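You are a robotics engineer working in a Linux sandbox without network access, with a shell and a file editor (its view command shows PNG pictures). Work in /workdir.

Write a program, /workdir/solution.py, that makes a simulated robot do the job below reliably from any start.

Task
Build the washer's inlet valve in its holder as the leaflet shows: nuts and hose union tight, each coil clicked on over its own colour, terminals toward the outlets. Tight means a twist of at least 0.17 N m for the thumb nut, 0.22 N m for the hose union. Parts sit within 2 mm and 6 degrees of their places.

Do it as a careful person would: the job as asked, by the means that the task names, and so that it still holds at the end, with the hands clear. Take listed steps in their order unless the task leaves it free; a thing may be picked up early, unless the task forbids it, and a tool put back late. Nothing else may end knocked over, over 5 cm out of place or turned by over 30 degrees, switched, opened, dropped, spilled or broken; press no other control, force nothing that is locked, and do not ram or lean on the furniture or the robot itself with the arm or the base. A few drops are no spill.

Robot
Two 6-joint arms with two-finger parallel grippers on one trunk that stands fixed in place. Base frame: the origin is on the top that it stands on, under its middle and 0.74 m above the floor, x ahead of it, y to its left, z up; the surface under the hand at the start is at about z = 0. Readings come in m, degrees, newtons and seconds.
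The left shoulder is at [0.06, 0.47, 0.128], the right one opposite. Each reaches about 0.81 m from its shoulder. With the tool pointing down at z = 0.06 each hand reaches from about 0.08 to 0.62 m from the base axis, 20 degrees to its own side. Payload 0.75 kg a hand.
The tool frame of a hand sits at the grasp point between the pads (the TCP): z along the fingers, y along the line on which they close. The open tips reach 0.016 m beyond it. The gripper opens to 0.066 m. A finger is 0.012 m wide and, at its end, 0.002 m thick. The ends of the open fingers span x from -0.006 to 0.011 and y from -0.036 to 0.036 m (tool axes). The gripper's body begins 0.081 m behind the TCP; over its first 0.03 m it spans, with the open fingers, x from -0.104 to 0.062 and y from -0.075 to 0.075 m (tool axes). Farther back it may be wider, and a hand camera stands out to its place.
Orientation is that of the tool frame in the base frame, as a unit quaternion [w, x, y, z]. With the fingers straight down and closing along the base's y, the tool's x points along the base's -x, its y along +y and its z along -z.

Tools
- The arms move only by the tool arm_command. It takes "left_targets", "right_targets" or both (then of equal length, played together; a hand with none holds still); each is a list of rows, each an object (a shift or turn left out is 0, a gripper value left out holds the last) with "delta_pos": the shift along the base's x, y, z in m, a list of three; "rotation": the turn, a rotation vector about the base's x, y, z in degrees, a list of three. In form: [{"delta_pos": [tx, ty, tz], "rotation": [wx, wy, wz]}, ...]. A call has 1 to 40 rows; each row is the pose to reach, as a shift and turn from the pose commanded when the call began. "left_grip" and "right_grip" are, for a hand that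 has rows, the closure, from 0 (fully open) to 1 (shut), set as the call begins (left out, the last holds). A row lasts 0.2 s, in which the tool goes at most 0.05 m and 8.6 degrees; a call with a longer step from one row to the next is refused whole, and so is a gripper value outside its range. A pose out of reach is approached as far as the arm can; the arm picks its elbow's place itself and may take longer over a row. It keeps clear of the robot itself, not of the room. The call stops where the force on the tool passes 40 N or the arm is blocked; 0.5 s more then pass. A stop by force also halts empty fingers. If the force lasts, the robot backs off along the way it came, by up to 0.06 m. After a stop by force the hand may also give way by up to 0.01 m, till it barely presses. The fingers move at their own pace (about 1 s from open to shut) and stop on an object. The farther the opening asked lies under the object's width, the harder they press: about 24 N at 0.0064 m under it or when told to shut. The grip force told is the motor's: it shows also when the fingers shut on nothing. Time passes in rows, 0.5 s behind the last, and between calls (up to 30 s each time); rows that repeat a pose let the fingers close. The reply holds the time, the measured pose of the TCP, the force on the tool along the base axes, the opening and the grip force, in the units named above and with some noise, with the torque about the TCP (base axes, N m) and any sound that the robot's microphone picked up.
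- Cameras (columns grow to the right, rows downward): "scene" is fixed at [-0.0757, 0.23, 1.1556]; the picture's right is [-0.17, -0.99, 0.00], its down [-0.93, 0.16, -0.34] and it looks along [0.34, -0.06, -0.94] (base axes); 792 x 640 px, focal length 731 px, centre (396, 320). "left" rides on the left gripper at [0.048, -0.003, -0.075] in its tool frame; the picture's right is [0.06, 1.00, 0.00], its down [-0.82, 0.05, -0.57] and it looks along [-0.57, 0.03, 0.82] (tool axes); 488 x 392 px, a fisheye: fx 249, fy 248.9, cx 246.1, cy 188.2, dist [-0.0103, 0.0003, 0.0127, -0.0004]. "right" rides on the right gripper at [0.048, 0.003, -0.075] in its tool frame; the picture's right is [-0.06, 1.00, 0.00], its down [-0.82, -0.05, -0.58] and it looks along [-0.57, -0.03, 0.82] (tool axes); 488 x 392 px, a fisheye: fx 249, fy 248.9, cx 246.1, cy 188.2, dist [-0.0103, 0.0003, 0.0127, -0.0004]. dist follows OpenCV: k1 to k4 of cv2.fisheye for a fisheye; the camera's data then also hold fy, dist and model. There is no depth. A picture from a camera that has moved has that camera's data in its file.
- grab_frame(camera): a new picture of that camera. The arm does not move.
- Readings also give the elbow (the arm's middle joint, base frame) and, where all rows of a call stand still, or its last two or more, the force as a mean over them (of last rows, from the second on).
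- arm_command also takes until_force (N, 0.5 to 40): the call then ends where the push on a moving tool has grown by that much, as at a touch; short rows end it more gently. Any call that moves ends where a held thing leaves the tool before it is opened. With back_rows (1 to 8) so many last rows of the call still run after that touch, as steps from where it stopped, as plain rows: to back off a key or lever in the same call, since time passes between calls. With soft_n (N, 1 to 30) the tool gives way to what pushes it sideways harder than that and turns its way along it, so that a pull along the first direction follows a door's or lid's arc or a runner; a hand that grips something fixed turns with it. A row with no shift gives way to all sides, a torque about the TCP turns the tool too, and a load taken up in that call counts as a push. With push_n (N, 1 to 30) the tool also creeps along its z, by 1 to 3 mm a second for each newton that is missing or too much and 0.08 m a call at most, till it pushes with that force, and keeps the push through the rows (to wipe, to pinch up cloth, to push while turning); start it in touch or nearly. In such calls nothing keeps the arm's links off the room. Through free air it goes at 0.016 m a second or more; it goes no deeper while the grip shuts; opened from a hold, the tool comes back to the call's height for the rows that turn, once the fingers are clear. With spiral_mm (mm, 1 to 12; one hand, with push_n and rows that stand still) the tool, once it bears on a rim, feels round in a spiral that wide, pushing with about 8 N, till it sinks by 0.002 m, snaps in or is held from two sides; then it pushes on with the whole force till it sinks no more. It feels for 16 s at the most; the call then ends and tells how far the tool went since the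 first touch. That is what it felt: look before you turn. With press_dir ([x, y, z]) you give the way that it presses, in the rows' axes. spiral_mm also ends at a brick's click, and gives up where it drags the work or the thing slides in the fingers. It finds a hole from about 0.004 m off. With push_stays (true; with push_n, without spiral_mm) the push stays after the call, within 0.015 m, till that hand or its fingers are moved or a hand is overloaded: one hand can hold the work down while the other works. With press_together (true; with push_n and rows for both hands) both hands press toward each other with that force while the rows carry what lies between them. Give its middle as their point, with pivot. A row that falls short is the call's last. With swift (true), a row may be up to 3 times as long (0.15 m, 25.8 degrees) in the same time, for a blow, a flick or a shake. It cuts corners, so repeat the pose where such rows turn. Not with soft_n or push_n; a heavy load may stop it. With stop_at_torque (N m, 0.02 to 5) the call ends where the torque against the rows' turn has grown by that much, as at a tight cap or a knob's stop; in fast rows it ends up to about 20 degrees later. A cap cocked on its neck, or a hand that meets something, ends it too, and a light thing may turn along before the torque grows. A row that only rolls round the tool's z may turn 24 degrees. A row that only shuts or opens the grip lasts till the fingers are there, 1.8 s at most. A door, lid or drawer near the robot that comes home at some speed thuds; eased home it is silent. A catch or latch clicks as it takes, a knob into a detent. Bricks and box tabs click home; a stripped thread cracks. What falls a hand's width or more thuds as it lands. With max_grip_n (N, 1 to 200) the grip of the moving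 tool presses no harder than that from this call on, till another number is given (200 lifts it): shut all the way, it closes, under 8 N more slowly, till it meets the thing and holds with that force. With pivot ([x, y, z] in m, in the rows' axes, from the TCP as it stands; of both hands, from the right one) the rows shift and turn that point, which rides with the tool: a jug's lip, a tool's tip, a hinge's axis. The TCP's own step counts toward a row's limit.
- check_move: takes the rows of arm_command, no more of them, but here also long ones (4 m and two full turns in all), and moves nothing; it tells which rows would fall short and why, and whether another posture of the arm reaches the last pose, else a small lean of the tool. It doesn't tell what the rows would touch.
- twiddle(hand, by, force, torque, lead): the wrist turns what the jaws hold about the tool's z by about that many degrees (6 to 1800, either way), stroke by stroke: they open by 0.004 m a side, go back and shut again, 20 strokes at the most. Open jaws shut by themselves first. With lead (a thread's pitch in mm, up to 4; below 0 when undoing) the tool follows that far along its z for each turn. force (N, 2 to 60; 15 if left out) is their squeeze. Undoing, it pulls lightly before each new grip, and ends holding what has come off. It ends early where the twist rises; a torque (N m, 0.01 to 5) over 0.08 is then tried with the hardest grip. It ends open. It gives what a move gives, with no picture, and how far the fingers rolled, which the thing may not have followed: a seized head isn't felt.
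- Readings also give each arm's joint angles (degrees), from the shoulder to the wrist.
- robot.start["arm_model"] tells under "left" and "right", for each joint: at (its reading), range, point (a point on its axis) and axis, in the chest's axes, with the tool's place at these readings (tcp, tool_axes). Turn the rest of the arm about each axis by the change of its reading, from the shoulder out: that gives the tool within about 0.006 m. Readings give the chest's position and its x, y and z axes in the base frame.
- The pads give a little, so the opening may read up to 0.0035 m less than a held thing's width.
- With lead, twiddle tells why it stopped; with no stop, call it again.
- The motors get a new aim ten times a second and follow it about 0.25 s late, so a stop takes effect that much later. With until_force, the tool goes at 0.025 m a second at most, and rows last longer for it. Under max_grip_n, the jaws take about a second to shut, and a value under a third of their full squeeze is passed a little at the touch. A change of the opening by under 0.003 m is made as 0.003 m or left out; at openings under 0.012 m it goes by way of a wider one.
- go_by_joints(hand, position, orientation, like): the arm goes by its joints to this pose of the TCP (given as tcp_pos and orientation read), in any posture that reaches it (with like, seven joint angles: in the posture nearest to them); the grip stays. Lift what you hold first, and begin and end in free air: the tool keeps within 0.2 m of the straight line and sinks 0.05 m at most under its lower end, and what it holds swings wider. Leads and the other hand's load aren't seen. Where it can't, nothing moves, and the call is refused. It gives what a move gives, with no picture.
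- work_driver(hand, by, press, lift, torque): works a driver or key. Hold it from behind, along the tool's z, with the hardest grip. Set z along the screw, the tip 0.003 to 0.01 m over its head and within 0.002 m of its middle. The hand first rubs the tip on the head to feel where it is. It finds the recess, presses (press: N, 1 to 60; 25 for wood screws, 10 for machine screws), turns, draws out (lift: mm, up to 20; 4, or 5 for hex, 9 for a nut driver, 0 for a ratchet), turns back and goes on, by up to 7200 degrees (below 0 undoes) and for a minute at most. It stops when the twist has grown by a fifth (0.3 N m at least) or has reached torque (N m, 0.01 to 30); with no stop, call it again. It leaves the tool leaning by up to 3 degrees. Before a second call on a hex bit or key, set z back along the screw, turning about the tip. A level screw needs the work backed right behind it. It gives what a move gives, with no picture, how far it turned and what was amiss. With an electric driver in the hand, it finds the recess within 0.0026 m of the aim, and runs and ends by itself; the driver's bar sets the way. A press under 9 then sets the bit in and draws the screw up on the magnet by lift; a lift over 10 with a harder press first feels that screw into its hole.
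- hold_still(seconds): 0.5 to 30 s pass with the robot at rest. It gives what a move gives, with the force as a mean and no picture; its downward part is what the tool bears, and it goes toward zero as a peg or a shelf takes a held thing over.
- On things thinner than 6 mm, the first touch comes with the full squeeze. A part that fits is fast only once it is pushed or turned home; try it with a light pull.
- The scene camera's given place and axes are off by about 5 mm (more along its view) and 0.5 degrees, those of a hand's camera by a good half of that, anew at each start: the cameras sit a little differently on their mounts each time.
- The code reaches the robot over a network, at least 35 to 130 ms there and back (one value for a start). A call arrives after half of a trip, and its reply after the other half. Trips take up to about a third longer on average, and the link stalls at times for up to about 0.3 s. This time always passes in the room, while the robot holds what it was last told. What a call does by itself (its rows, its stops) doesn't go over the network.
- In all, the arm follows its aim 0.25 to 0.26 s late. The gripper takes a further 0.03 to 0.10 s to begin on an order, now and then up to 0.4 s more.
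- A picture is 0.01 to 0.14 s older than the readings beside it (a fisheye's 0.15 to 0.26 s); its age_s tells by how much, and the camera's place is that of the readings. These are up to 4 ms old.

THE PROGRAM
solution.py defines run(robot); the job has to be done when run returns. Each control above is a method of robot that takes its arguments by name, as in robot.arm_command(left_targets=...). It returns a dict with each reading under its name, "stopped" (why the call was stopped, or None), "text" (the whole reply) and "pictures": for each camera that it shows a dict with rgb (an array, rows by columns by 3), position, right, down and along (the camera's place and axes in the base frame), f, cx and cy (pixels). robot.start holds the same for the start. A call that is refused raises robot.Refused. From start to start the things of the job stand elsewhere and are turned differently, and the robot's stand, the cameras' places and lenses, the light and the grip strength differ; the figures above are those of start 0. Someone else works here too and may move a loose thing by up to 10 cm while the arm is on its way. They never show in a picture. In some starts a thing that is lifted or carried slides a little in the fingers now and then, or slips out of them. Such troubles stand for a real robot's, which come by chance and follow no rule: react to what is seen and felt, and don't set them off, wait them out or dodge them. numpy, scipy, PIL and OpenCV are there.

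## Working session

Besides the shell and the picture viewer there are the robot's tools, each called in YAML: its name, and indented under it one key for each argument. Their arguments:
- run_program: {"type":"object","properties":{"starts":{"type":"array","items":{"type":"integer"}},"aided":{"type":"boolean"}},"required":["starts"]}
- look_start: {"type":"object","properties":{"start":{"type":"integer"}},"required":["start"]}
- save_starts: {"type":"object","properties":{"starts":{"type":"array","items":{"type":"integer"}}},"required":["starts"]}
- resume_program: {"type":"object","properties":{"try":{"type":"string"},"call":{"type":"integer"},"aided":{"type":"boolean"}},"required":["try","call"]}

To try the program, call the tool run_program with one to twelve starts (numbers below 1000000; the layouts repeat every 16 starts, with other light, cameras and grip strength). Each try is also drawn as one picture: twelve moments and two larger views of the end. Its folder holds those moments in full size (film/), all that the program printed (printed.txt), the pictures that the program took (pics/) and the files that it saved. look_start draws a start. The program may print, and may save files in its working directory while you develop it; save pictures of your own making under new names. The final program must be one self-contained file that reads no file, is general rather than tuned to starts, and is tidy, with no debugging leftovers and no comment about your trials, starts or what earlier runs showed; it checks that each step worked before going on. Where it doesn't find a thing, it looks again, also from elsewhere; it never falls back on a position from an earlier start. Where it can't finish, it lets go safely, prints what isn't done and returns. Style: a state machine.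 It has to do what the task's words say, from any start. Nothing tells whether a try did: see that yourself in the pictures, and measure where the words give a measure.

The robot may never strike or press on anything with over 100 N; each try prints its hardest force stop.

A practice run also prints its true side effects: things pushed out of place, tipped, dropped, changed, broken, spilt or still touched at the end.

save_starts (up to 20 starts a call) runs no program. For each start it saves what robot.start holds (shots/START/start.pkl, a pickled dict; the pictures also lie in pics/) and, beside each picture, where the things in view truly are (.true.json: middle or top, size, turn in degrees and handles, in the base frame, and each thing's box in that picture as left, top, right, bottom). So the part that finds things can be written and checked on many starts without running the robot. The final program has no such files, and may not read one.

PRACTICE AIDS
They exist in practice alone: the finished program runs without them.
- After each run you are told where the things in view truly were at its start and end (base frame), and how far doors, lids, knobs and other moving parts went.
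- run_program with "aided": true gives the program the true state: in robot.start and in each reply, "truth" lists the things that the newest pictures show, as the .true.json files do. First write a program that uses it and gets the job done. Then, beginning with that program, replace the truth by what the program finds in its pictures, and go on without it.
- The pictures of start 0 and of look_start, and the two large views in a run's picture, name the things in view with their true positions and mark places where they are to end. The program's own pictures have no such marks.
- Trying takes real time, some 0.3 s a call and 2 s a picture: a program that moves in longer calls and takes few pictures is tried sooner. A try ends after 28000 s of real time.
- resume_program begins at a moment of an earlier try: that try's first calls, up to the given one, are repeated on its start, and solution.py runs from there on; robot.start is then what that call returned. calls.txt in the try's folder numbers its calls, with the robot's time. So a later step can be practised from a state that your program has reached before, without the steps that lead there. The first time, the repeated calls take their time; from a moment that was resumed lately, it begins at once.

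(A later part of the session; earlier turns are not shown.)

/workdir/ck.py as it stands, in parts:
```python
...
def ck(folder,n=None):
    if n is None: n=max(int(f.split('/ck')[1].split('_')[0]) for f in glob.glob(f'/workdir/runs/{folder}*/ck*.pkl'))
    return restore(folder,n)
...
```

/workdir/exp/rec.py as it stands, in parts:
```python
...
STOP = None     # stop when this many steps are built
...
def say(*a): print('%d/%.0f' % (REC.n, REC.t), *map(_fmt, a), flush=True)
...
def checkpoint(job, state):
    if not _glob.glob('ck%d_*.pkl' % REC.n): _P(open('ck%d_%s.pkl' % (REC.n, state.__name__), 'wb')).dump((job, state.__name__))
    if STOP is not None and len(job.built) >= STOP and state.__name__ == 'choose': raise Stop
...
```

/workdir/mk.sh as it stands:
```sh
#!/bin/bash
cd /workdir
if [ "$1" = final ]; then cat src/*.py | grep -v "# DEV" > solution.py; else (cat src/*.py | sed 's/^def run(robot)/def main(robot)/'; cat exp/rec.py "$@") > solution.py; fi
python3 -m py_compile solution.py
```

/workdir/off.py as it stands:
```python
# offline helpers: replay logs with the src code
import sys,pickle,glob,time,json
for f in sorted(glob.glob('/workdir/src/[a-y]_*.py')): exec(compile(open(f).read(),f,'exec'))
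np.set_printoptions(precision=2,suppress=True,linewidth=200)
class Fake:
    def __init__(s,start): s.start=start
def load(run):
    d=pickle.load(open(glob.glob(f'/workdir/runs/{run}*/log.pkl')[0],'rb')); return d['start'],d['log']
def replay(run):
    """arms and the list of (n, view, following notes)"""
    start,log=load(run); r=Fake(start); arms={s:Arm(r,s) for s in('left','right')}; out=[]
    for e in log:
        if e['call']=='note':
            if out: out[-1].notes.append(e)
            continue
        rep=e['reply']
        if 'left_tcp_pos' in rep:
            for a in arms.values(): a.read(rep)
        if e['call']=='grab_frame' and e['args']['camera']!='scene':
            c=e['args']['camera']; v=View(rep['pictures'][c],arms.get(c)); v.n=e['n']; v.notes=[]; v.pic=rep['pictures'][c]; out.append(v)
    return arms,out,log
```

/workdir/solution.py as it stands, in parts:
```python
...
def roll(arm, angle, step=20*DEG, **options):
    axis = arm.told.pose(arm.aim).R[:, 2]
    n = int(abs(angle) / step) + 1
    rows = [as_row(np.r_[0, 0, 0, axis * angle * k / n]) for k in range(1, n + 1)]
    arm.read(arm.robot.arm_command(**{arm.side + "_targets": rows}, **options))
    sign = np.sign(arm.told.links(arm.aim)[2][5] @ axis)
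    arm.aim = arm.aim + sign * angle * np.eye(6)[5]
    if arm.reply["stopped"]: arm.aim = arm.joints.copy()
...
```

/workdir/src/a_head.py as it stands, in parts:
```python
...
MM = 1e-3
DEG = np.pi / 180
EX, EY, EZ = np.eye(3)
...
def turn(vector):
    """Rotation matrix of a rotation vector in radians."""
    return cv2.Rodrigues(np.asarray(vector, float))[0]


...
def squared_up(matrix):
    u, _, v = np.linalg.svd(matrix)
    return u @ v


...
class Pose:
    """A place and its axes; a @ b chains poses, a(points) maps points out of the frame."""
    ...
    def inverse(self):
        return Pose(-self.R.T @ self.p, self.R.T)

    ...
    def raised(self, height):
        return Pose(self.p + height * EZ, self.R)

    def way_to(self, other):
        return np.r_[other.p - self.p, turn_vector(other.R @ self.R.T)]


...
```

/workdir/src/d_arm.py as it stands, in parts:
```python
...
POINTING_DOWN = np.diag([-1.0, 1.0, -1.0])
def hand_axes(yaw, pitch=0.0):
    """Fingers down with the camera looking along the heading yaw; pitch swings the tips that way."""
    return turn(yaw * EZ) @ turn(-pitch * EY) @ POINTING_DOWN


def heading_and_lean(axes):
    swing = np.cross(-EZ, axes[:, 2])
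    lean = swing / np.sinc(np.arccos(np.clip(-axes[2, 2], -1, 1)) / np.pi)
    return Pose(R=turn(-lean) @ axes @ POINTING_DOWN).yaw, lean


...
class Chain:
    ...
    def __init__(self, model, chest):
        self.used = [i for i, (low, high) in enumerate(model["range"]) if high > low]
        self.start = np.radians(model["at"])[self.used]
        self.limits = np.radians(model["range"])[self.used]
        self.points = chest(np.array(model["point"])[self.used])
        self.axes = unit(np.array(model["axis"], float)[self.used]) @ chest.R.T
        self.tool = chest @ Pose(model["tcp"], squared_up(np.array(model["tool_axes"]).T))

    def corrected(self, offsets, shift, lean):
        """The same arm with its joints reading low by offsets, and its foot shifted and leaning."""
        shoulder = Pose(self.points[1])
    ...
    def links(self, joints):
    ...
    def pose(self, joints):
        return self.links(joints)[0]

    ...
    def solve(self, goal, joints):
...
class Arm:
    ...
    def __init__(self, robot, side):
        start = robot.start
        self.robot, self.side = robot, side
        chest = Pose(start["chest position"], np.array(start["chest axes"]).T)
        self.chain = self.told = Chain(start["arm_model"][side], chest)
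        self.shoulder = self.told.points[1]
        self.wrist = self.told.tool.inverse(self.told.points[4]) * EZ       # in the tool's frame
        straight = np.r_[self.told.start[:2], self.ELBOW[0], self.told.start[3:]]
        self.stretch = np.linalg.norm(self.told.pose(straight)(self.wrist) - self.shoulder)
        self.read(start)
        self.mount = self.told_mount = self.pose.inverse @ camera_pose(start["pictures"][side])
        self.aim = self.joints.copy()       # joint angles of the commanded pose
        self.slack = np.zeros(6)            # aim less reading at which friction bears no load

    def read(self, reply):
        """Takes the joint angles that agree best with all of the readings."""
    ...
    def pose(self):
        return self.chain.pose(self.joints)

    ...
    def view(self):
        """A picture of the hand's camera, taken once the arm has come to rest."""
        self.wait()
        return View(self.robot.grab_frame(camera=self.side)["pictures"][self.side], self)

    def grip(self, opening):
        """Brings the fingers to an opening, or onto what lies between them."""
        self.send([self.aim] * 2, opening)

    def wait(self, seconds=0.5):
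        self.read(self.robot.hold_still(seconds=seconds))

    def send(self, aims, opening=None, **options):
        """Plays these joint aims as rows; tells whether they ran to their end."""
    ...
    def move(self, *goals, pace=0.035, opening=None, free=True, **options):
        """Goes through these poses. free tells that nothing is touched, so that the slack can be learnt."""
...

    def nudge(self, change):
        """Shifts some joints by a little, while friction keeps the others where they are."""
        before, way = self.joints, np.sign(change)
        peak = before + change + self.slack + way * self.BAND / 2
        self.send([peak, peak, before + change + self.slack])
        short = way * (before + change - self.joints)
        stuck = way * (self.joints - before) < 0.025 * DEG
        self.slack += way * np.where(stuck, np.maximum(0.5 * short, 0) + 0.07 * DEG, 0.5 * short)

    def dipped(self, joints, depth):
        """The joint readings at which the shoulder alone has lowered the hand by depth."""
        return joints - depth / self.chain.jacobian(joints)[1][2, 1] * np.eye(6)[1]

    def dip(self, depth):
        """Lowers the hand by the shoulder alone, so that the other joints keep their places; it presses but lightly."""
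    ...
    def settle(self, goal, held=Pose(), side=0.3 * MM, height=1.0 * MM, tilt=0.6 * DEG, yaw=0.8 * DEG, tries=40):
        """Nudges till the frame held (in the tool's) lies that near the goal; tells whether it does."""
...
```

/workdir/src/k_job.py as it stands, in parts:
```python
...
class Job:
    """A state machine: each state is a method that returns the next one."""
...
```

```bash
cd /workdir && cut -c1-190 runs/019_start17/printed.txt | head -75
```

```text
[ 0.2  -0.28  0.63 -0.23 -0.93  0.42]
[-0.35 -0.48  1.03 -0.02 -1.54 -0.17]
654/1007 hover 1 [0.5 -0.4 17.7 | -0.2 -0.1 -0.2] [-0.19  0.31 22.43]
656/1010 down [ 0.2 -0.4 11.3] tilt [0.3 0.2] j6 4.3 lag 0.55 [0.0, -0.2, 4.8] [0.12, 0.11, 0.03] 0.0207 []
657/1012 turn [-0.2 -0.7 11.2] tilt [0.2 0.1] j6 -95.2 lag 0.06 [0.3, 0.6, 1.0] [0.01, 0.05, 0.04] 0.0205 []
658/1013 turn [-0.4 -0.2 11. ] tilt [0.1 0.2] j6 -149.8 lag -0.19 [-1.1, 2.3, 0.9] [-0.22, 0.06, 0.04] 0.0205 []
660/1014 nut 0.56 [-0.5 -0.4 4.7 | 0.0 -0.0 0.0]
662/1016 open [-1.1 -0.1 11.9] tilt [0.1 0.5] j6 -149.7 lag 0.21 [-1.4, 1.7, 0.3] [0.02, 0.04, 0.05] 0.0256 []
663/1020 back [-0.7  0.1 11.9] tilt [0.2 0.6] j6 149.9 lag 0.28 [-0.3, 0.3, 0.0] [0.06, 0.03, -0.01] 0.0256 []
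674/1034 settled 11 [0.1 0.3 7.4] tilt [-0.   0.1] j6 150.2 lag 0.38 [2.5, -3.2, 0.2] [0.02, 0.07, -0.03] 0.0256 []
676/1035 nut 0.65 [-0.9 -0.1 5.6 | -0.0 -0.0 -0.0]
677/1036 shut [0.  0.4 7.4] tilt [-0.   0.1] j6 150.2 lag 0.38 [1.4, -0.3, 0.0] [-0.05, 0.05, 0.0] 0.0205 []
678/1038 turn [ 0.6 -0.1  7.1] tilt [ 0.2 -0.1] j6 50.9 lag -0.32 [1.0, -1.3, -0.7] [-0.11, -0.06, 0.05] 0.0205 []
679/1040 turn [-0.2 -0.1  6.6] tilt [ 0.  -0.1] j6 -49.1 lag -0.30 [2.0, -1.8, 0.3] [-0.07, -0.05, -0.04] 0.0205 []
680/1041 turn [-0.7  0.7  6.4] tilt [-0.1 -0. ] j6 -149.5 lag 0.08 [0.3, -3.0, -0.4] [0.15, -0.1, 0.01] 0.0205 []
682/1042 nut 0.58 [-0.6 0.2 4.4 | -0.0 -0.0 -0.0]
684/1045 open [-0.7  0.9  6.3] tilt [-0.  -0.1] j6 -149.5 lag 0.42 [2.4, -2.6, -0.1] [0.1, 0.13, 0.0] 0.0256 []
685/1048 back [-0.9  1.7  5.3] tilt [-0.2 -0.1] j6 149.8 lag 0.62 [1.2, -3.0, -0.1] [0.09, 0.15, 0.03] 0.0256 []
692/1057 settled 7 [0.4 0.2 7.6] tilt [-0.  0.] j6 149.9 lag 0.42 [-1.0, 1.9, -0.3] [-0.12, -0.13, -0.05] 0.0256 []
694/1058 nut 0.67 [-0.2 0.8 5.0 | -0.0 -0.0 -0.0]
695/1059 shut [0.3 0.  7.7] tilt [-0. -0.] j6 149.9 lag 0.41 [0.6, 0.3, 1.6] [0.03, 0.09, 0.02] 0.0207 []
696/1061 turn [-0.3  0.2  7.7] tilt [0.  0.2] j6 50.5 lag -0.17 [-2.5, 4.2, -0.2] [-0.28, -0.13, 0.0] 0.0207 []
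697/1063 turn [-0.1  0.4  7.6] tilt [0.2 0.3] j6 -49.5 lag -0.20 [-2.1, 3.1, 0.4] [-0.09, -0.01, 0.05] 0.0207 []
698/1065 turn [ 0.4 -0.3  7.3] tilt [ 0.2 -0.1] j6 -149.5 lag -0.17 [-0.2, 0.6, 0.7] [-0.09, 0.01, 0.02] 0.0207 []
700/1066 nut 0.60 [-0.7 -0.2 4.0 | 0.0 -0.0 -0.0]
702/1068 open [ 0.3 -0.3  7.2] tilt [ 0.2 -0. ] j6 -149.5 lag 0.42 [-1.7, 0.7, -0.4] [-0.03, 0.05, 0.01] 0.0257 []
703/1072 back [-0.2  0.2  7.3] tilt [-0.   0.1] j6 149.0 lag 1.40 [-0.8, 0.1, 0.1] [0.1, 0.05, -0.05] 0.0257 []
708/1078 settled 5 [0.3 0.  6.1] tilt [0. 0.] j6 148.8 lag 0.42 [0.4, -0.5, 1.2] [-0.02, 0.05, 0.04] 0.0257 []
710/1079 nut 0.68 [-0.6 0.1 3.9 | -0.0 -0.0 -0.0]
711/1080 shut [0.  0.  5.8] tilt [0.  0.1] j6 148.8 lag 0.41 [1.8, -3.0, 3.7] [0.14, 0.19, 0.03] 0.0208 []
712/1082 turn [-0.7  0.6  5.6] tilt [-0.1  0.4] j6 49.1 lag 0.13 [-3.2, 2.8, 0.2] [-0.25, -0.09, 0.05] 0.0208 []
713/1084 turn [-0.2  0.3  5.4] tilt [0.4 0.5] j6 -50.1 lag -0.66 [2.4, -2.3, 4.6] [0.11, 0.08, 0.05] 0.0208 []
714/1085 turn [-0.4  0.6  5. ] tilt [0.2 0.1] j6 -149.8 lag -0.22 [1.0, -3.5, 5.2] [0.27, 0.08, -0.01] 0.0207 []
716/1086 nut 0.53 [-0.6 0.2 3.2 | -0.0 -0.0 -0.0]
718/1088 open [-0.   0.5  4.3] tilt [ 0.5 -0.2] j6 -149.8 lag 0.40 [4.0, -3.2, -0.2] [0.16, 0.18, 0.01] 0.0257 []
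719/1092 back [-0.7  0.9  4.2] tilt [0.1 0.1] j6 148.8 lag 1.59 [0.1, -1.2, 0.9] [0.18, 0.08, -0.04] 0.0257 []
728/1103 settled 9 [0.1 0.2 5.5] tilt [0.1 0. ] j6 146.4 lag 0.62 [-1.2, 1.5, 0.3] [0.0, 0.06, 0.03] 0.0257 []
730/1104 nut 0.62 [-0.7 0.8 3.7 | -0.0 -0.0 -0.0]
731/1105 shut [0.1 0.  5.5] tilt [0.1 0. ] j6 146.4 lag 0.60 [-0.9, 2.4, -0.6] [-0.05, 0.04, 0.01] 0.0207 []
732/1107 turn [-0.5  0.   5.4] tilt [0.1 0.6] j6 47.3 lag -0.28 [-1.5, 3.8, -0.1] [-0.27, 0.04, 0.08] 0.0205 []
733/1109 turn [0.1 0.3 5.1] tilt [0.7 0.8] j6 -52.1 lag -0.90 [1.3, -1.6, 7.0] [0.16, 0.27, 0.09] 0.0204 []
734/1111 turn [ 0.9 -0.7  4.5] tilt [ 0.7 -0.1] j6 -149.8 lag -0.23 [2.8, -3.7, 4.0] [0.21, 0.17, 0.0] 0.0205 []
736/1112 nut 0.57 [-0.3 -0.4 2.6 | 0.0 -0.0 0.0]
738/1114 open [ 2.1 -2.1  4.7] tilt [ 1.3 -0.5] j6 -150.2 lag 0.81 [2.2, -3.7, 0.6] [0.2, 0.1, -0.01] 0.0255 []
739/1118 back [ 2.1 -2.9  4.8] tilt [ 0.8 -0.5] j6 149.3 lag 1.50 [1.9, -3.7, 0.8] [0.18, 0.11, -0.02] 0.0255 []
741/1120 settled 2 [0.4 0.2 4.8] tilt [-0.2  0. ] j6 148.3 lag 0.43 [-1.4, 2.4, 0.6] [-0.12, -0.04, 0.04] 0.0255 []
743/1121 nut 0.67 [-0.3 -0.1 2.3 | -0.0 0.0 -0.0]
744/1123 shut [-0.1 -0.2  4.9] tilt [-0.3 -0.1] j6 147.8 lag 0.95 [-1.4, 2.3, 1.0] [-0.05, 0.0, 0.04] 0.0209 []
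745/1125 turn [0.2 0.4 5.5] tilt [-0.1  0.9] j6 49.1 lag -0.37 [-3.2, 4.3, 0.1] [-0.39, -0.05, 0.06] 0.0209 []
746/1126 turn [ 0.  -0.6  4.5] tilt [0.9 1.1] j6 -50.2 lag -1.08 [1.5, -3.5, 4.9] [0.27, 0.14, -0.02] 0.0209 []
747/1128 turn [-0.3 -0.4  4.1] tilt [ 0.5 -0.2] j6 -150.2 lag 0.20 [-0.8, 0.8, 0.3] [0.18, -0.08, -0.02] 0.0209 []
749/1129 nut 0.61 [-0.5 -0.4 1.5 | 0.0 -0.0 0.0]
751/1131 open [ 0.5 -1.1  3.9] tilt [ 1.  -0.7] j6 -150.7 lag 0.83 [2.6, -2.1, -0.1] [0.17, 0.09, 0.03] 0.0259 []
752/1135 back [ 0.6 -2.   2.5] tilt [ 0.1 -0.4] j6 149.0 lag 1.83 [3.3, -4.8, -0.3] [0.16, 0.06, -0.06] 0.0259 []
757/1141 settled 5 [-0.1  0.3  5.1] tilt [-0.1  0. ] j6 145.1 lag 1.05 [2.9, -3.1, -1.6] [0.13, 0.19, 0.06] 0.0259 []
759/1142 nut 0.71 [-0.3 -0.0 1.5 | -0.0 -0.0 -0.0]
760/1144 shut [0.  0.2 5.4] tilt [-0. -0.] j6 144.9 lag 1.26 [1.7, -1.8, -0.3] [0.02, 0.0, -0.01] 0.0211 []
761/1145 turn [-0.7 -0.3  8.5] tilt [0.4 1. ] j6 46.1 lag 0.08 [-1.6, 1.1, -3.4] [0.15, 0.06, 0.06] 0.0211 []
762/1147 turn [-0.6 -1.3  5.7] tilt [1.7 1.1] j6 -52.6 lag -1.26 [3.1, -5.5, -2.9] [0.06, 0.21, 0.06] 0.0211 []
763/1149 turn [-0.6 -0.3  4.5] tilt [ 1.1 -0.3] j6 -150.0 lag -0.01 [3.1, -4.1, -1.5] [0.14, 0.08, 0.03] 0.0211 []
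765/1150 nut 0.57 [-0.4 -0.5 0.5 | 0.0 -0.0 0.0]
767/1152 open [ 1.  -0.7  4.7] tilt [ 2.  -0.7] j6 -150.4 lag 0.84 [3.3, -4.6, -1.6] [0.17, 0.18, 0.08] 0.026 []
768/1156 back [ 0.2 -2.   7.2] tilt [ 1.  -0.8] j6 148.5 lag 2.35 [3.7, -3.8, 0.0] [0.16, 0.05, -0.04] 0.026 []
771/1160 settled 3 [ 0.  -0.5  5.3] tilt [-0.1 -0.2] j6 146.9 lag 1.30 [1.3, -0.6, 0.7] [0.14, 0.13, -0.01] 0.026 []
773/1161 nut 0.70 [-0.3 -0.0 0.8 | -0.0 -0.0 -0.0]
774/1162 shut [ 0.2 -0.7  5.2] tilt [ 0.  -0.3] j6 146.9 lag 1.30 [0.8, -0.8, 3.5] [0.1, 0.18, 0.06] 0.0211 []
775/1164 turn [-0.3  0.8  5.1] tilt [-0.   1.4] j6 48.6 lag -0.40 [-3.5, 4.1, 0.7] [-0.32, 0.01, 0.07] 0.0211 []
776/1166 turn [0.3 0.1 4.6] tilt [1.6 1.7] j6 -50.2 lag -1.60 [1.5, -2.4, 6.0] [0.24, 0.29, 0.05] 0.0211 []
777/1168 turn [ 0.3 -0.5  4.1] tilt [ 1.2 -0.5] j6 -149.7 lag -0.28 [1.6, -3.4, 5.1] [0.28, 0.12, 0.05] 0.0211 []
779/1169 nut 0.64 [-0.3 -0.4 -0.4 | 0.0 -0.0 0.0]
781/1171 open [ 0.6 -0.6  4.1] tilt [ 2.2 -1. ] j6 -149.9 lag 0.91 [0.5, 0.2, 0.7] [0.02, 0.05, 0.0] 0.026 []
782/1175 back [ 0.5 -1.3  0.5] tilt [ 0.8 -0.4] j6 148.6 lag 2.30 [3.9, -5.4, -0.1] [0.2, 0.07, -0.03] 0.026 []
786/1180 settled 4 [-0.3  0.   4.2] tilt [-0.2 -0. ] j6 145.2 lag 1.73 [0.4, -0.5, -2.0] [-0.08, -0.05, 0.05] 0.026 []
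788/1181 nut 0.75 [-0.3 0.2 -0.1 | -0.0 -0.0 -0.0]
789/1182 shut [-0.   0.2  4.5] tilt [-0.2 -0. ] j6 145.2 lag 1.74 [0.5, -1.4, 0.0] [0.1, 0.03, -0.03] 0.0208 []
```

```bash
cd /workdir
cat > t.py <<'E'
from ck import *
job,name=ck('016_start17',652)
for a in job.arms:
    tool,pts,axes=a.told.links(a.told.start)
    print(np.degrees(tool.R.T@axes[5]), tool.inverse(pts[5])*1000, tool.inverse(pts[4])*1000, tool.inverse(pts[3])*1000, np.degrees(a.told.limits).T)
start,log=load('014_start17'); print(start['arm_model']['left'])
E
OMP_NUM_THREADS=1 python3 t.py
```

```text
[ -0.04  -0.   -57.3 ] [  0.01   0.09 -95.01] [  -0.08    0.07 -199.72] [  75.43   65.58 -197.51] [[-175. -104.    2. -175. -105. -175.]
 [ 175.   70.  178.  175.  126.  175.]]
[ 0.05  0.   57.3 ] [  0.01   0.01 -94.91] [  -0.09   -0.   -199.73] [  61.19  -78.53 -191.15] [[-175. -104.    2. -175. -105. -175.]
 [ 175.   70.  178.  175.  126.  175.]]
{'at': [41.26, 9.35, 0.0, 80.21, -0.05, 91.28, 40.93], 'range': [[-175.0, 175.0], [-104.0, 70.0], [0.0, 0.0], [2.0, 178.0], [-175.0, 175.0], [-105.0, 126.0], [-175.0, 175.0]], 'point': [[0.06, 0.47, -0.048], [0.06, 0.47, 0.0], [0.06, 0.47, 0.0], [0.1408, 0.3991, 0.2864], [0.2911, 0.2672, 0.2879], [0.3663, 0.2013, 0.2887], [0.3652, 0.2024, 0.184]], 'axis': [[0.0, 0.0, -1.0], [0.6595, 0.7517, 0.0], [0.0, 0.0, 0.0], [0.6595, 0.7517, 0.0], [-0.7517, 0.6595, -0.0077], [0.6595, 0.7517, 0.0009], [0.0104, -0.0104, 0.9999]], 'slides': [False, False, False, False, False, False, False], 'tcp': [0.3643, 0.2033, 0.089], 'tool_axes': [[-0.9999, 0.0049, 0.0097], [0.005, 0.9999, 0.0103], [-0.0096, 0.0104, -0.9999]]}
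```

```bash
cd /workdir && python3 - <<'E'
import re
p='src/d_arm.py'; s=open(p).read()
s=s.replace('''        self.tool = chest @ Pose(model["tcp"], squared_up(np.array(model["tool_axes"]).T))
''','''        self.tool = chest @ Pose(model["tcp"], squared_up(np.array(model["tool_axes"]).T))
        self.screw = np.sign(self.axes[5] @ self.tool.R[:, 2])      # the way in which the last joint drives a screw in
        self.points[5], self.axes[5] = self.tool.p, self.screw * self.tool.R[:, 2]
''')
s=s.replace('''        self.aim = self.joints.copy()       # joint angles of the commanded pose
        self.slack = np.zeros(6)            # aim less reading at which friction bears no load
''','''        self.aim = self.told.solve(Pose(self.pose.p, POINTING_DOWN), self.joints)       # the commanded pose's joints
        self.slack = np.zeros(6)            # aim less reading at which friction bears no load
''')
s=s.replace('''    def nudge(self, change):''','''    def roll(self, to, pace=20 * DEG, **options):
        """Turns the last joint alone to an angle, counted the way that drives a screw in; tells if it got there."""
        goal = np.r_[self.aim[:5], self.chain.screw * to]
        count = int(abs(goal[5] - self.aim[5]) / pace) + 1
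        return self.send(list(np.linspace(self.aim, goal, count + 1)[1:]), **options)

    def nudge(self, change):''')
open(p,'w').write(s)
E
cat > exp/x.py <<'E'
RESUME=('016_start17',652); STOP=12
def extra(arm): return [line for line in arm.reply["text"].split("\n") if not line.startswith(("left", "right", "chest", "time"))]
def patch(job):
    for arm, off, dp in zip(job.arms, ([.57,-.57,-.34],[-.69,-.57,.34]), ([-1.1,1.3,0],[-.8,-1.8,0])):
        c = arm.told.pose(arm.aim)
        for ch in (arm.told, arm.chain):
            ch.screw = np.sign(ch.axes[5] @ ch.tool.R[:, 2]); ch.points[5], ch.axes[5] = ch.tool.p, ch.screw * ch.tool.R[:, 2]
        new = arm.told.solve(Pose(c.p + np.array(dp)*MM, c.R @ turn(np.array(off)*DEG)), arm.aim)
        arm.slack += new - arm.aim; arm.aim = new
def put_in(self):
    arm, step = self.arm, self.step
    seat = self.seat() @ self.turned
    inside = arm.chain.solve(seat.raised(step.entry - 1 * MM) @ self.held.inverse, arm.joints)
    hover = arm.chain.pose(arm.dipped(inside, -3 * MM)) @ self.held
    arm.move(hover @ self.held.inverse, pace=0.005)
    arm.settle(hover, self.held, side=0.35 * MM, tilt=.4*DEG, yaw=3 * DEG)
    say("hover", arm.tries, seat.way_to(arm.pose @ self.held), self.held.p*1000)
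    arm.dip((arm.pose @ self.held).p[2] - seat.p[2] - step.entry + 4 * MM)
    arm.move(seat.raised(3*MM) @ self.held.inverse, pace=0.004, free=False)
    def st(tag):
        say(tag, np.round((arm.pose((0,0,.0165)) - seat.p)*1000,1), 'tilt', np.round(np.degrees(arm.pose.R[:2,2]),1), 'j6 %.1f lag %.2f' % (arm.joints[5]/DEG, (arm.aim-arm.joints)[5]/DEG), arm.reply[arm.side + "_wrist_force"], arm.reply[arm.side + "_torque"], arm.opening, extra(arm))
    st('down')
    for stroke in range(10):
        free = arm.roll(160*DEG, (20 if stroke < 5 else 6)*DEG, stop_at_torque=0.12); st('turn')
        if not free:
            checkpoint(self, self.let_go)
            for k in range(14):
                arm.roll(arm.chain.screw*arm.aim[5] + 1.5*DEG); st('more')
                if abs(arm.reply[arm.side + "_torque"][2]) > .4: break
            arm.wait(2); st('wait')
            break
        arm.send([arm.joints + arm.slack]*2, 26*MM)
        arm.roll(-160*DEG); st('back')
        tip = Pose(seat.p + (max(5, 8 - stroke)) * MM * EZ, hand_axes(heading_and_lean(arm.pose.R)[0]))
        arm.settle(tip, Pose((0,0,.0165)), side=.7*MM, tilt=.6*DEG, yaw=5*DEG); st('settled %d' % arm.tries)
        arm.grip(0)
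    return self.let_go
Job.put_in = put_in
E
./mk.sh exp/x.py
```

```text
(no output)
```

resume_program:
  try: "016_start17"
  call: 652

```text
start 17: the program ran to its end; ended at 1139 s after 69 calls; force stops 0; side effects: iv tube0 is still touched; picture: runs/020_start17/film.png
truly, at the start (base frame, m): valve body middle [0.459, 0.303, 0.024], turned -87.0 degrees; diaphragm middle [0.278, 0.252, 0.008], turned -128.0 degrees; plunger middle [0.124, -0.069, 0.02], turned -84.0 degrees; guide tube middle [0.363, 0.253, 0.021], turned -96.0 degrees; diaphragm middle [0.207, 0.215, 0.008], turned -105.0 degrees; plunger middle [0.128, -0.109, 0.02], turned -84.0 degrees; guide tube middle [0.352, 0.307, 0.021], turned -86.0 degrees; diaphragm middle [0.146, 0.367, 0.008], turned -70.0 degrees; plunger middle [0.133, -0.148, 0.02], turned -84.0 degrees; guide tube middle [0.338, 0.386, 0.021], turned -91.0 degrees; clamp plate middle [0.491, -0.103, 0.016], turned -88.0 degrees; inlet strainer middle [0.215, 0.439, 0.014], turned -122.0 degrees; seal ring middle [0.138, -0.195, 0.025], turned -84.0 degrees; red coil middle [0.277, -0.262, 0.013], turned -107.0 degrees; yellow coil middle [0.284, -0.09, 0.013], turned -109.0 degrees; green coil middle [0.233, -0.17, 0.013], turned -69.0 degrees
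truly, at the end (base frame, m): valve body middle [0.309, 0.079, 0.036], turned -90.0 degrees; guide tube middle [0.291, 0.119, 0.052], turned -67.0 degrees; guide tube middle [0.29, 0.079, 0.052], turned -87.0 degrees; guide tube middle [0.29, 0.04, 0.052], turned -102.0 degrees; clamp plate middle [0.29, 0.08, 0.042], turned -90.0 degrees; inlet strainer middle [0.215, 0.439, 0.014], turned -122.0 degrees; seal ring middle [0.138, -0.195, 0.025], turned -84.0 degrees; red coil middle [0.277, -0.262, 0.013], turned -107.0 degrees; yellow coil middle [0.284, -0.09, 0.013], turned -109.0 degrees; green coil middle [0.233, -0.17, 0.013], turned -69.0 degrees; thumb nut middle [0.291, 0.159, 0.052], turned 30.0 degrees; thumb nut middle [0.362, -0.161, 0.008], turned -74.0 degrees; hose union middle [0.369, -0.221, 0.021], turned -126.0 degrees; plate rest middle [0.488, -0.103, 0.007], turned -88.0 degrees; plunger block middle [0.131, -0.133, 0.013], turned -84.0 degrees; leaflet middle [0.644, 0.444, 0.133], turned -90.0 degrees
.1  0.2] j6 159.4 lag 0.61 [-1.5, 2.0, -0.9] [-0.19, -0.15, 0.03] 0.0264 []
694/1106 turn [0.  0.1 3.7] tilt [-0.3  0.2] j6 -159.8 lag -0.18 [-2.0, 2.5, 0.2] [-0.05, -0.2, 0.01] 0.0209 []
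696/1111 back [ 0.6 -0.3  4. ] tilt [-0.2  0.1] j6 159.4 lag 0.59 [-1.1, 2.7, -1.6] [-0.16, -0.2, -0.04] 0.0259 []
696/1111 settled 0 [ 0.6 -0.3  4. ] tilt [-0.2  0.1] j6 159.4 lag 0.59 [-1.1, 2.7, -1.6] [-0.16, -0.2, -0.04] 0.0259 []
698/1116 turn [-0.4 -0.2  3.5] tilt [-0.3  0.2] j6 74.5 lag 0.00 [1.2, -0.7, 1.3] [-0.05, 0.11, -0.12] 0.0204 ['stopped in row 16 (left hand): the torque grew by the amount asked; the commanded pose is now the measured one']
699/1117 more [-0.4 -0.2  3.5] tilt [-0.3  0.2] j6 74.5 lag -1.50 [0.3, -0.8, 1.6] [0.01, 0.08, 0.12] 0.0204 []
700/1118 more [-0.4 -0.2  3.5] tilt [-0.4  0.1] j6 73.0 lag -1.48 [-0.3, 1.1, 0.1] [-0.06, -0.13, 0.11] 0.0204 []
701/1119 more [-0.4 -0.1  3.5] tilt [-0.5  0.1] j6 71.8 lag -1.81 [-0.1, -1.9, 0.4] [0.06, 0.09, 0.2] 0.0204 []
702/1120 more [-0.3 -0.1  3.5] tilt [-0.4  0.1] j6 70.7 lag -2.19 [2.0, -0.9, -1.1] [0.04, 0.13, 0.22] 0.0204 []
703/1120 more [-0.3 -0.1  3.5] tilt [-0.4  0.1] j6 68.9 lag -1.91 [0.2, -1.1, 0.7] [0.08, 0.14, 0.24] 0.0204 []
704/1121 more [-0.4 -0.1  3.5] tilt [-0.6 -0. ] j6 67.0 lag -1.51 [-1.5, 2.0, 0.7] [-0.12, -0.23, 0.22] 0.0204 []
705/1122 more [-0.4 -0.1  3.5] tilt [-0.6 -0. ] j6 66.2 lag -2.20 [0.0, -0.8, 0.5] [-0.01, 0.03, 0.27] 0.0204 []
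706/1123 more [-0.5 -0.2  3.4] tilt [-0.6 -0. ] j6 64.8 lag -2.29 [-1.4, 0.4, 1.9] [-0.11, -0.07, 0.24] 0.0204 []
707/1124 more [-0.6 -0.3  3.5] tilt [-0.6 -0. ] j6 63.1 lag -2.09 [-0.7, 1.0, 1.4] [-0.13, -0.08, 0.3] 0.0205 []
708/1124 more [-0.7 -0.3  3.5] tilt [-0.6 -0. ] j6 62.0 lag -2.50 [-0.5, 0.5, 2.3] [-0.11, -0.05, 0.28] 0.0205 []
709/1125 more [-0.9 -0.4  3.5] tilt [-0.6 -0.1] j6 60.5 lag -2.51 [-1.0, 0.6, 2.6] [-0.14, -0.1, 0.28] 0.0205 []
710/1126 more [-1.1 -0.4  3.6] tilt [-0.8 -0.1] j6 58.5 lag -1.98 [-1.8, 1.0, 0.5] [-0.07, -0.22, 0.25] 0.0205 []
711/1127 more [-1.2 -0.4  3.9] tilt [-0.8 -0.1] j6 57.3 lag -2.29 [-1.0, 1.5, 2.1] [-0.13, -0.16, 0.31] 0.0205 []
712/1128 more [-1.5 -0.4  3.9] tilt [-0.8 -0.2] j6 55.8 lag -2.32 [-3.0, 1.5, 1.2] [-0.13, -0.13, 0.29] 0.0205 []
713/1130 wait [-1.5 -0.4  3.9] tilt [-0.8 -0.1] j6 55.0 lag -1.49 [-0.6, 0.2, 0.9] [-0.02, 0.01, 0.22] 0.0205 []
715/1131 in hand 0.17 0.0205 [0.4 -0.0 0.6 | -0.0 -0.8 -0.0]
721/1138 placed thumb nut [301.4 160.3  43.4] y-44.9 s0.60 [0.7 -0.2 -0.8 | -0.0 -0.2 -0.0]
```

```bash
cd /workdir && cut -c1-260 runs/020_start17/printed.txt | head -40
```

```text
654/1007 hover 1 [0.4 -0.1 17.4 | -0.2 -0.1 -0.1] [-0.19  0.31 22.43]
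656/1010 down [ 0.5 -0.4 11.1] tilt [0.3 0.3] j6 4.6 lag 0.22 [-1.0, 1.5, 5.6] [0.0, 0.04, 0.03] 0.0208 []
657/1013 turn [-0.3 -0.2 10.6] tilt [0.2 0.4] j6 -159.9 lag -0.11 [0.2, -0.5, 1.8] [0.07, 0.21, 0.08] 0.0207 []
659/1018 back [-0.6  0.5 11.7] tilt [0.2 0.7] j6 159.3 lag 0.72 [-0.7, 1.3, 0.1] [0.06, 0.07, 0.01] 0.0257 []
662/1021 settled 3 [-0.5  0.3  8.5] tilt [-0.2  0.3] j6 159.9 lag 0.29 [0.1, 0.0, -0.5] [-0.03, -0.08, -0.07] 0.0257 []
664/1026 turn [-1.5  1.   8.1] tilt [-0.3  0.5] j6 -159.6 lag -0.38 [-2.6, 3.9, -0.2] [-0.12, -0.03, 0.06] 0.0211 []
666/1031 back [-1.1  1.3  8. ] tilt [-0.3  0.5] j6 159.6 lag 0.39 [-0.6, 2.5, -0.8] [-0.17, -0.05, 0.01] 0.026 []
667/1033 settled 1 [-0.2 -0.   7.9] tilt [-0.1  0.2] j6 159.8 lag 0.25 [0.6, -0.3, 1.0] [0.03, 0.07, 0.02] 0.026 []
669/1038 turn [0.2 0.4 7. ] tilt [-0.1  0.1] j6 -159.5 lag -0.51 [-0.4, 0.5, 0.7] [0.05, 0.13, 0.08] 0.0204 []
671/1043 back [0.5 0.8 6.2] tilt [-0.1  0. ] j6 159.3 lag 0.68 [0.4, 0.2, 0.2] [-0.1, -0.03, -0.02] 0.0264 []
672/1044 settled 1 [0.1 0.5 6.1] tilt [-0.1  0. ] j6 159.6 lag 0.12 [-1.1, 1.9, -0.2] [-0.09, -0.1, -0.04] 0.0264 []
674/1049 turn [-0.3  0.6  5.2] tilt [-0.2  0. ] j6 -159.7 lag -0.29 [-0.7, -0.1, 0.6] [0.06, 0.05, 0.04] 0.0208 []
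676/1054 back [-0.6  0.4  4.9] tilt [-0.2  0. ] j6 159.7 lag 0.31 [-1.5, 2.2, -0.4] [-0.13, -0.06, -0.01] 0.0257 []
679/1057 settled 3 [-0.5  0.3  4.9] tilt [-0.1  0.1] j6 160.0 lag 0.41 [-0.4, 0.5, 0.6] [0.1, 0.14, 0.0] 0.0257 []
681/1063 turn [-0.6 -0.2  4. ] tilt [-0.1 -0.2] j6 -159.9 lag -0.08 [-1.4, 1.8, 0.6] [0.11, 0.0, 0.0] 0.0209 []
683/1068 back [ 0.3 -1.5  3.1] tilt [ 0.3 -0.7] j6 159.5 lag 0.51 [0.7, 0.2, -0.8] [-0.14, -0.13, -0.03] 0.0259 []
686/1071 settled 3 [ 0.1 -0.5  4.4] tilt [ 0.1 -0.2] j6 159.7 lag 0.41 [-1.6, 1.9, -1.8] [-0.09, -0.03, 0.05] 0.0259 []
689/1087 turn [-0.   0.4  3.9] tilt [-0.1  0.2] j6 -159.6 lag -0.39 [-1.4, 1.6, 0.3] [-0.24, 0.09, 0.07] 0.0204 []
691/1091 back [0.5 0.4 4.2] tilt [-0.1  0.2] j6 159.4 lag 0.61 [-1.5, 2.0, -0.9] [-0.19, -0.15, 0.03] 0.0264 []
691/1091 settled 0 [0.5 0.4 4.2] tilt [-0.1  0.2] j6 159.4 lag 0.61 [-1.5, 2.0, -0.9] [-0.19, -0.15, 0.03] 0.0264 []
694/1106 turn [0.  0.1 3.7] tilt [-0.3  0.2] j6 -159.8 lag -0.18 [-2.0, 2.5, 0.2] [-0.05, -0.2, 0.01] 0.0209 []
696/1111 back [ 0.6 -0.3  4. ] tilt [-0.2  0.1] j6 159.4 lag 0.59 [-1.1, 2.7, -1.6] [-0.16, -0.2, -0.04] 0.0259 []
696/1111 settled 0 [ 0.6 -0.3  4. ] tilt [-0.2  0.1] j6 159.4 lag 0.59 [-1.1, 2.7, -1.6] [-0.16, -0.2, -0.04] 0.0259 []
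698/1116 turn [-0.4 -0.2  3.5] tilt [-0.3  0.2] j6 74.5 lag 0.00 [1.2, -0.7, 1.3] [-0.05, 0.11, -0.12] 0.0204 ['stopped in row 16 (left hand): the torque grew by the amount asked; the commanded pose is now the measured one']
699/1117 more [-0.4 -0.2  3.5] tilt [-0.3  0.2] j6 74.5 lag -1.50 [0.3, -0.8, 1.6] [0.01, 0.08, 0.12] 0.0204 []
700/1118 more [-0.4 -0.2  3.5] tilt [-0.4  0.1] j6 73.0 lag -1.48 [-0.3, 1.1, 0.1] [-0.06, -0.13, 0.11] 0.0204 []
701/1119 more [-0.4 -0.1  3.5] tilt [-0.5  0.1] j6 71.8 lag -1.81 [-0.1, -1.9, 0.4] [0.06, 0.09, 0.2] 0.0204 []
702/1120 more [-0.3 -0.1  3.5] tilt [-0.4  0.1] j6 70.7 lag -2.19 [2.0, -0.9, -1.1] [0.04, 0.13, 0.22] 0.0204 []
703/1120 more [-0.3 -0.1  3.5] tilt [-0.4  0.1] j6 68.9 lag -1.91 [0.2, -1.1, 0.7] [0.08, 0.14, 0.24] 0.0204 []
704/1121 more [-0.4 -0.1  3.5] tilt [-0.6 -0. ] j6 67.0 lag -1.51 [-1.5, 2.0, 0.7] [-0.12, -0.23, 0.22] 0.0204 []
705/1122 more [-0.4 -0.1  3.5] tilt [-0.6 -0. ] j6 66.2 lag -2.20 [0.0, -0.8, 0.5] [-0.01, 0.03, 0.27] 0.0204 []
706/1123 more [-0.5 -0.2  3.4] tilt [-0.6 -0. ] j6 64.8 lag -2.29 [-1.4, 0.4, 1.9] [-0.11, -0.07, 0.24] 0.0204 []
707/1124 more [-0.6 -0.3  3.5] tilt [-0.6 -0. ] j6 63.1 lag -2.09 [-0.7, 1.0, 1.4] [-0.13, -0.08, 0.3] 0.0205 []
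708/1124 more [-0.7 -0.3  3.5] tilt [-0.6 -0. ] j6 62.0 lag -2.50 [-0.5, 0.5, 2.3] [-0.11, -0.05, 0.28] 0.0205 []
709/1125 more [-0.9 -0.4  3.5] tilt [-0.6 -0.1] j6 60.5 lag -2.51 [-1.0, 0.6, 2.6] [-0.14, -0.1, 0.28] 0.0205 []
710/1126 more [-1.1 -0.4  3.6] tilt [-0.8 -0.1] j6 58.5 lag -1.98 [-1.8, 1.0, 0.5] [-0.07, -0.22, 0.25] 0.0205 []
711/1127 more [-1.2 -0.4  3.9] tilt [-0.8 -0.1] j6 57.3 lag -2.29 [-1.0, 1.5, 2.1] [-0.13, -0.16, 0.31] 0.0205 []
712/1128 more [-1.5 -0.4  3.9] tilt [-0.8 -0.2] j6 55.8 lag -2.32 [-3.0, 1.5, 1.2] [-0.13, -0.13, 0.29] 0.0205 []
713/1130 wait [-1.5 -0.4  3.9] tilt [-0.8 -0.1] j6 55.0 lag -1.49 [-0.6, 0.2, 0.9] [-0.02, 0.01, 0.22] 0.0205 []
715/1131 in hand 0.17 0.0205 [0.4 -0.0 0.6 | -0.0 -0.8 -0.0]
```

```bash
cd /workdir
cat > exp/x.py <<'E'
RESUME=('020_start17',698); STOP=12
def extra(arm): return [line for line in arm.reply["text"].split("\n") if not line.startswith(("left", "right", "chest", "time"))]
def let_go(self):
    arm, step = self.arm, self.step
    seat = self.seat() @ self.turned
    def st(tag):
        say(tag, np.round((arm.pose((0,0,.0165)) - seat.p)*1000,1), 'tilt', np.round(np.degrees(arm.pose.R[:2,2]),1), 'j6 %.1f lag %.2f' % (arm.joints[5]/DEG, (arm.aim-arm.joints)[5]/DEG), arm.reply[arm.side + "_wrist_force"], arm.reply[arm.side + "_torque"], arm.opening, arm.reply[arm.side + "_grasp_force"], extra(arm))
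    for torque in (.2,.2,.25,.25,.3,.3,.35,.35,.4):
        arm.send([arm.joints + arm.slack]*2, 26*MM)
        arm.roll(-100*DEG); st('back')
        tip = Pose(seat.p + 5 * MM * EZ, hand_axes(heading_and_lean(arm.pose.R)[0]))
        arm.settle(tip, Pose((0,0,.0165)), side=.7*MM, tilt=.6*DEG, yaw=5*DEG)
        arm.grip(0); st('shut %d' % arm.tries)
        arm.roll(-70*DEG, 4*DEG, stop_at_torque=torque); st('turn %.2f' % torque)
    arm.send([arm.joints + arm.slack]*2, 26*MM)
    arm.move(arm.pose.raised(.04), pace=.008); arm.view()
    raise Stop
Job.let_go = let_go
E
./mk.sh exp/x.py
```

```text
(no output)
```

resume_program:
  try: "020_start17"
  call: 698

```text
start 17: the program ran to its end; ended at 1203 s after 61 calls; force stops 0; side effects: none; picture: runs/021_start17/film.png
truly, at the start (base frame, m): valve body middle [0.459, 0.303, 0.024], turned -87.0 degrees; diaphragm middle [0.278, 0.252, 0.008], turned -128.0 degrees; plunger middle [0.124, -0.069, 0.02], turned -84.0 degrees; guide tube middle [0.363, 0.253, 0.021], turned -96.0 degrees; diaphragm middle [0.207, 0.215, 0.008], turned -105.0 degrees; plunger middle [0.128, -0.109, 0.02], turned -84.0 degrees; guide tube middle [0.352, 0.307, 0.021], turned -86.0 degrees; diaphragm middle [0.146, 0.367, 0.008], turned -70.0 degrees; plunger middle [0.133, -0.148, 0.02], turned -84.0 degrees; guide tube middle [0.338, 0.386, 0.021], turned -91.0 degrees; clamp plate middle [0.491, -0.103, 0.016], turned -88.0 degrees; inlet strainer middle [0.215, 0.439, 0.014], turned -122.0 degrees; seal ring middle [0.138, -0.195, 0.025], turned -84.0 degrees; red coil middle [0.277, -0.262, 0.013], turned -107.0 degrees; yellow coil middle [0.284, -0.09, 0.013], turned -109.0 degrees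; green coil middle [0.233, -0.17, 0.013], turned -69.0 degrees
truly, at the end (base frame, m): valve body middle [0.309, 0.08, 0.036], turned -90.0 degrees; guide tube middle [0.29, 0.121, 0.052], turned -67.0 degrees; guide tube middle [0.29, 0.081, 0.052], turned -88.0 degrees; guide tube middle [0.29, 0.041, 0.052], turned -102.0 degrees; clamp plate middle [0.29, 0.081, 0.042], turned -91.0 degrees; inlet strainer middle [0.215, 0.439, 0.014], turned -122.0 degrees; seal ring middle [0.138, -0.195, 0.025], turned -84.0 degrees; red coil middle [0.277, -0.262, 0.013], turned -107.0 degrees; yellow coil middle [0.284, -0.09, 0.013], turned -109.0 degrees; green coil middle [0.233, -0.17, 0.013], turned -69.0 degrees; thumb nut middle [0.291, 0.16, 0.052], turned 28.0 degrees; thumb nut middle [0.362, -0.161, 0.008], turned -74.0 degrees; hose union middle [0.369, -0.221, 0.021], turned -126.0 degrees; plate rest middle [0.488, -0.103, 0.007], turned -88.0 degrees; plunger block middle [0.131, -0.133, 0.013], turned -84.0 degrees
-0.4] j6 100.5 lag -0.47 [-0.7, 0.2, 0.1] [-0.13, -0.07, 0.04] 0.0265 0 []
721/1146 shut 0 [-0.2 -0.6  5.3] tilt [-0.3 -0.5] j6 100.6 lag -0.57 [1.5, -2.2, 3.4] [0.21, 0.2, -0.04] 0.0207 23.70 []
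722/1150 turn 0.25 [-3.9 -2.   5.5] tilt [-0.9 -0.6] j6 71.7 lag -1.71 [-4.8, 3.0, 3.6] [-0.08, -0.14, 0.13] 0.0202 24.20 []
724/1152 back [-2.6 -1.3  5.1] tilt [-1.1 -0.8] j6 100.8 lag -0.79 [1.4, -2.1, 1.0] [0.16, 0.19, 0.03] 0.0261 0 []
728/1156 shut 3 [-0.3 -0.8  5.8] tilt [-0.2 -0.3] j6 100.6 lag -1.07 [-0.8, -0.5, 1.9] [0.06, -0.08, -0.03] 0.0207 23.70 []
729/1160 turn 0.25 [-3.8 -2.1  5.7] tilt [-0.8 -0.5] j6 71.9 lag -1.90 [-3.0, 1.7, 5.1] [-0.08, -0.16, 0.13] 0.0202 24.80 []
731/1162 back [-3.4 -1.7  5.7] tilt [-1.  -0.6] j6 100.8 lag -0.80 [0.1, -0.7, 0.7] [0.07, 0.13, 0.08] 0.0261 0 []
733/1164 shut 1 [ 0.1 -0.5  5.4] tilt [-0.1 -0.3] j6 100.7 lag -1.15 [-0.3, 0.6, -0.1] [-0.19, 0.0, 0.0] 0.0208 23.40 []
734/1167 turn 0.30 [-3.7 -1.8  5.2] tilt [-1.  -0.6] j6 71.5 lag -1.52 [-4.1, 0.7, 4.3] [-0.11, -0.04, 0.16] 0.0202 23.40 []
736/1169 back [-3.4 -0.9  5.1] tilt [-1.2 -0.6] j6 100.4 lag -0.41 [-1.4, 2.0, 0.8] [-0.08, 0.02, 0.02] 0.0263 0 []
738/1172 shut 1 [-0.6  0.5  4.9] tilt [-0.3 -0.1] j6 100.1 lag -0.95 [-0.6, -0.3, 2.2] [0.03, 0.1, -0.01] 0.0207 24.00 []
739/1175 turn 0.30 [-3.5 -0.8  5. ] tilt [-1.  -0.4] j6 71.5 lag -1.51 [-3.7, 1.4, 4.6] [-0.09, -0.12, 0.15] 0.0203 24.30 []
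741/1177 back [-4.7 -0.7  4.8] tilt [-1.2 -0.3] j6 100.8 lag -0.79 [-0.3, 0.0, 1.3] [0.09, 0.17, 0.03] 0.0267 1.00 []
743/1179 shut 1 [-0.6  0.1  4.8] tilt [-0. -0.] j6 100.7 lag -1.17 [-0.5, 0.8, 2.0] [-0.14, 0.08, 0.0] 0.0208 23.60 []
744/1182 turn 0.35 [-3.6 -1.   4.8] tilt [-0.9 -0.4] j6 71.5 lag -1.49 [-3.7, 1.6, 4.3] [-0.08, -0.14, 0.14] 0.0202 24.50 []
746/1184 back [-3.2 -0.6  4.6] tilt [-1.  -0.4] j6 100.6 lag -0.61 [-0.9, 0.6, -0.4] [-0.07, 0.03, 0.04] 0.0261 0.10 []
748/1187 shut 1 [0.  0.4 4.7] tilt [-0.2 -0.2] j6 100.4 lag -1.07 [0.7, -0.5, 3.5] [0.14, 0.2, -0.02] 0.0208 23.40 []
749/1190 turn 0.35 [-3.7 -0.9  4.5] tilt [-1.1 -0.5] j6 71.4 lag -1.40 [-4.2, 1.1, 4.2] [-0.11, -0.06, 0.16] 0.0202 24.00 []
751/1192 back [-3.   0.   4.4] tilt [-1.3 -0.5] j6 100.3 lag -0.31 [-1.1, 2.1, 0.5] [-0.08, -0.05, 0.02] 0.0263 0.10 []
754/1195 shut 2 [0.1 0.3 5.3] tilt [-0.1  0.1] j6 99.4 lag -0.88 [-3.3, 2.8, -0.4] [-0.1, -0.25, -0.05] 0.0208 24.20 []
755/1198 turn 0.40 [-3.4 -1.   5.1] tilt [-0.7 -0. ] j6 71.7 lag -1.70 [-3.5, 2.5, -0.3] [-0.19, -0.12, 0.12] 0.0202 23.60 []
```

```bash
cd /workdir && cut -c1-200 runs/021_start17/printed.txt | head -20
```

```text
700/1118 back [ 1.  -1.7  2.5] tilt [ 0.2 -0.4] j6 100.6 lag -0.61 [1.7, -1.2, 0.3] [0.09, 0.11, 0.02] 0.0264 0 []
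710/1130 shut 9 [-0.1 -0.6  6. ] tilt [ 0.2 -0.1] j6 104.2 lag -1.34 [1.3, -0.8, 3.5] [0.08, 0.15, 0.04] 0.0204 24.30 []
711/1134 turn 0.20 [-4.  -2.2  5.8] tilt [-0.6 -0.3] j6 72.0 lag -2.01 [-2.8, 1.7, 8.8] [0.07, -0.06, 0.14] 0.0202 24.00 []
713/1136 back [-4.7 -2.9  5.8] tilt [-0.7 -0.5] j6 100.9 lag -0.88 [0.1, -1.4, 0.9] [0.05, 0.11, 0.04] 0.0261 0.10 []
717/1141 shut 3 [-0.4 -0.5  5.4] tilt [ 0.1 -0.1] j6 100.6 lag -1.14 [-0.3, 0.4, 2.2] [0.11, 0.2, 0.0] 0.0205 24.30 []
718/1143 turn 0.20 [-0.5 -0.9  5.4] tilt [-0.1 -0.2] j6 91.0 lag 0.00 [0.2, 0.9, 1.8] [-0.05, 0.06, -0.07] 0.0205 23.90 ['stopped in row 4 (left hand): the torque grew by the amount asked; the command
720/1145 back [-0.2 -0.6  5.3] tilt [-0.3 -0.4] j6 100.5 lag -0.47 [-0.7, 0.2, 0.1] [-0.13, -0.07, 0.04] 0.0265 0 []
721/1146 shut 0 [-0.2 -0.6  5.3] tilt [-0.3 -0.5] j6 100.6 lag -0.57 [1.5, -2.2, 3.4] [0.21, 0.2, -0.04] 0.0207 23.70 []
722/1150 turn 0.25 [-3.9 -2.   5.5] tilt [-0.9 -0.6] j6 71.7 lag -1.71 [-4.8, 3.0, 3.6] [-0.08, -0.14, 0.13] 0.0202 24.20 []
724/1152 back [-2.6 -1.3  5.1] tilt [-1.1 -0.8] j6 100.8 lag -0.79 [1.4, -2.1, 1.0] [0.16, 0.19, 0.03] 0.0261 0 []
728/1156 shut 3 [-0.3 -0.8  5.8] tilt [-0.2 -0.3] j6 100.6 lag -1.07 [-0.8, -0.5, 1.9] [0.06, -0.08, -0.03] 0.0207 23.70 []
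729/1160 turn 0.25 [-3.8 -2.1  5.7] tilt [-0.8 -0.5] j6 71.9 lag -1.90 [-3.0, 1.7, 5.1] [-0.08, -0.16, 0.13] 0.0202 24.80 []
731/1162 back [-3.4 -1.7  5.7] tilt [-1.  -0.6] j6 100.8 lag -0.80 [0.1, -0.7, 0.7] [0.07, 0.13, 0.08] 0.0261 0 []
733/1164 shut 1 [ 0.1 -0.5  5.4] tilt [-0.1 -0.3] j6 100.7 lag -1.15 [-0.3, 0.6, -0.1] [-0.19, 0.0, 0.0] 0.0208 23.40 []
734/1167 turn 0.30 [-3.7 -1.8  5.2] tilt [-1.  -0.6] j6 71.5 lag -1.52 [-4.1, 0.7, 4.3] [-0.11, -0.04, 0.16] 0.0202 23.40 []
736/1169 back [-3.4 -0.9  5.1] tilt [-1.2 -0.6] j6 100.4 lag -0.41 [-1.4, 2.0, 0.8] [-0.08, 0.02, 0.02] 0.0263 0 []
738/1172 shut 1 [-0.6  0.5  4.9] tilt [-0.3 -0.1] j6 100.1 lag -0.95 [-0.6, -0.3, 2.2] [0.03, 0.1, -0.01] 0.0207 24.00 []
739/1175 turn 0.30 [-3.5 -0.8  5. ] tilt [-1.  -0.4] j6 71.5 lag -1.51 [-3.7, 1.4, 4.6] [-0.09, -0.12, 0.15] 0.0203 24.30 []
741/1177 back [-4.7 -0.7  4.8] tilt [-1.2 -0.3] j6 100.8 lag -0.79 [-0.3, 0.0, 1.3] [0.09, 0.17, 0.03] 0.0267 1.00 []
743/1179 shut 1 [-0.6  0.1  4.8] tilt [-0. -0.] j6 100.7 lag -1.17 [-0.5, 0.8, 2.0] [-0.14, 0.08, 0.0] 0.0208 23.60 []
```

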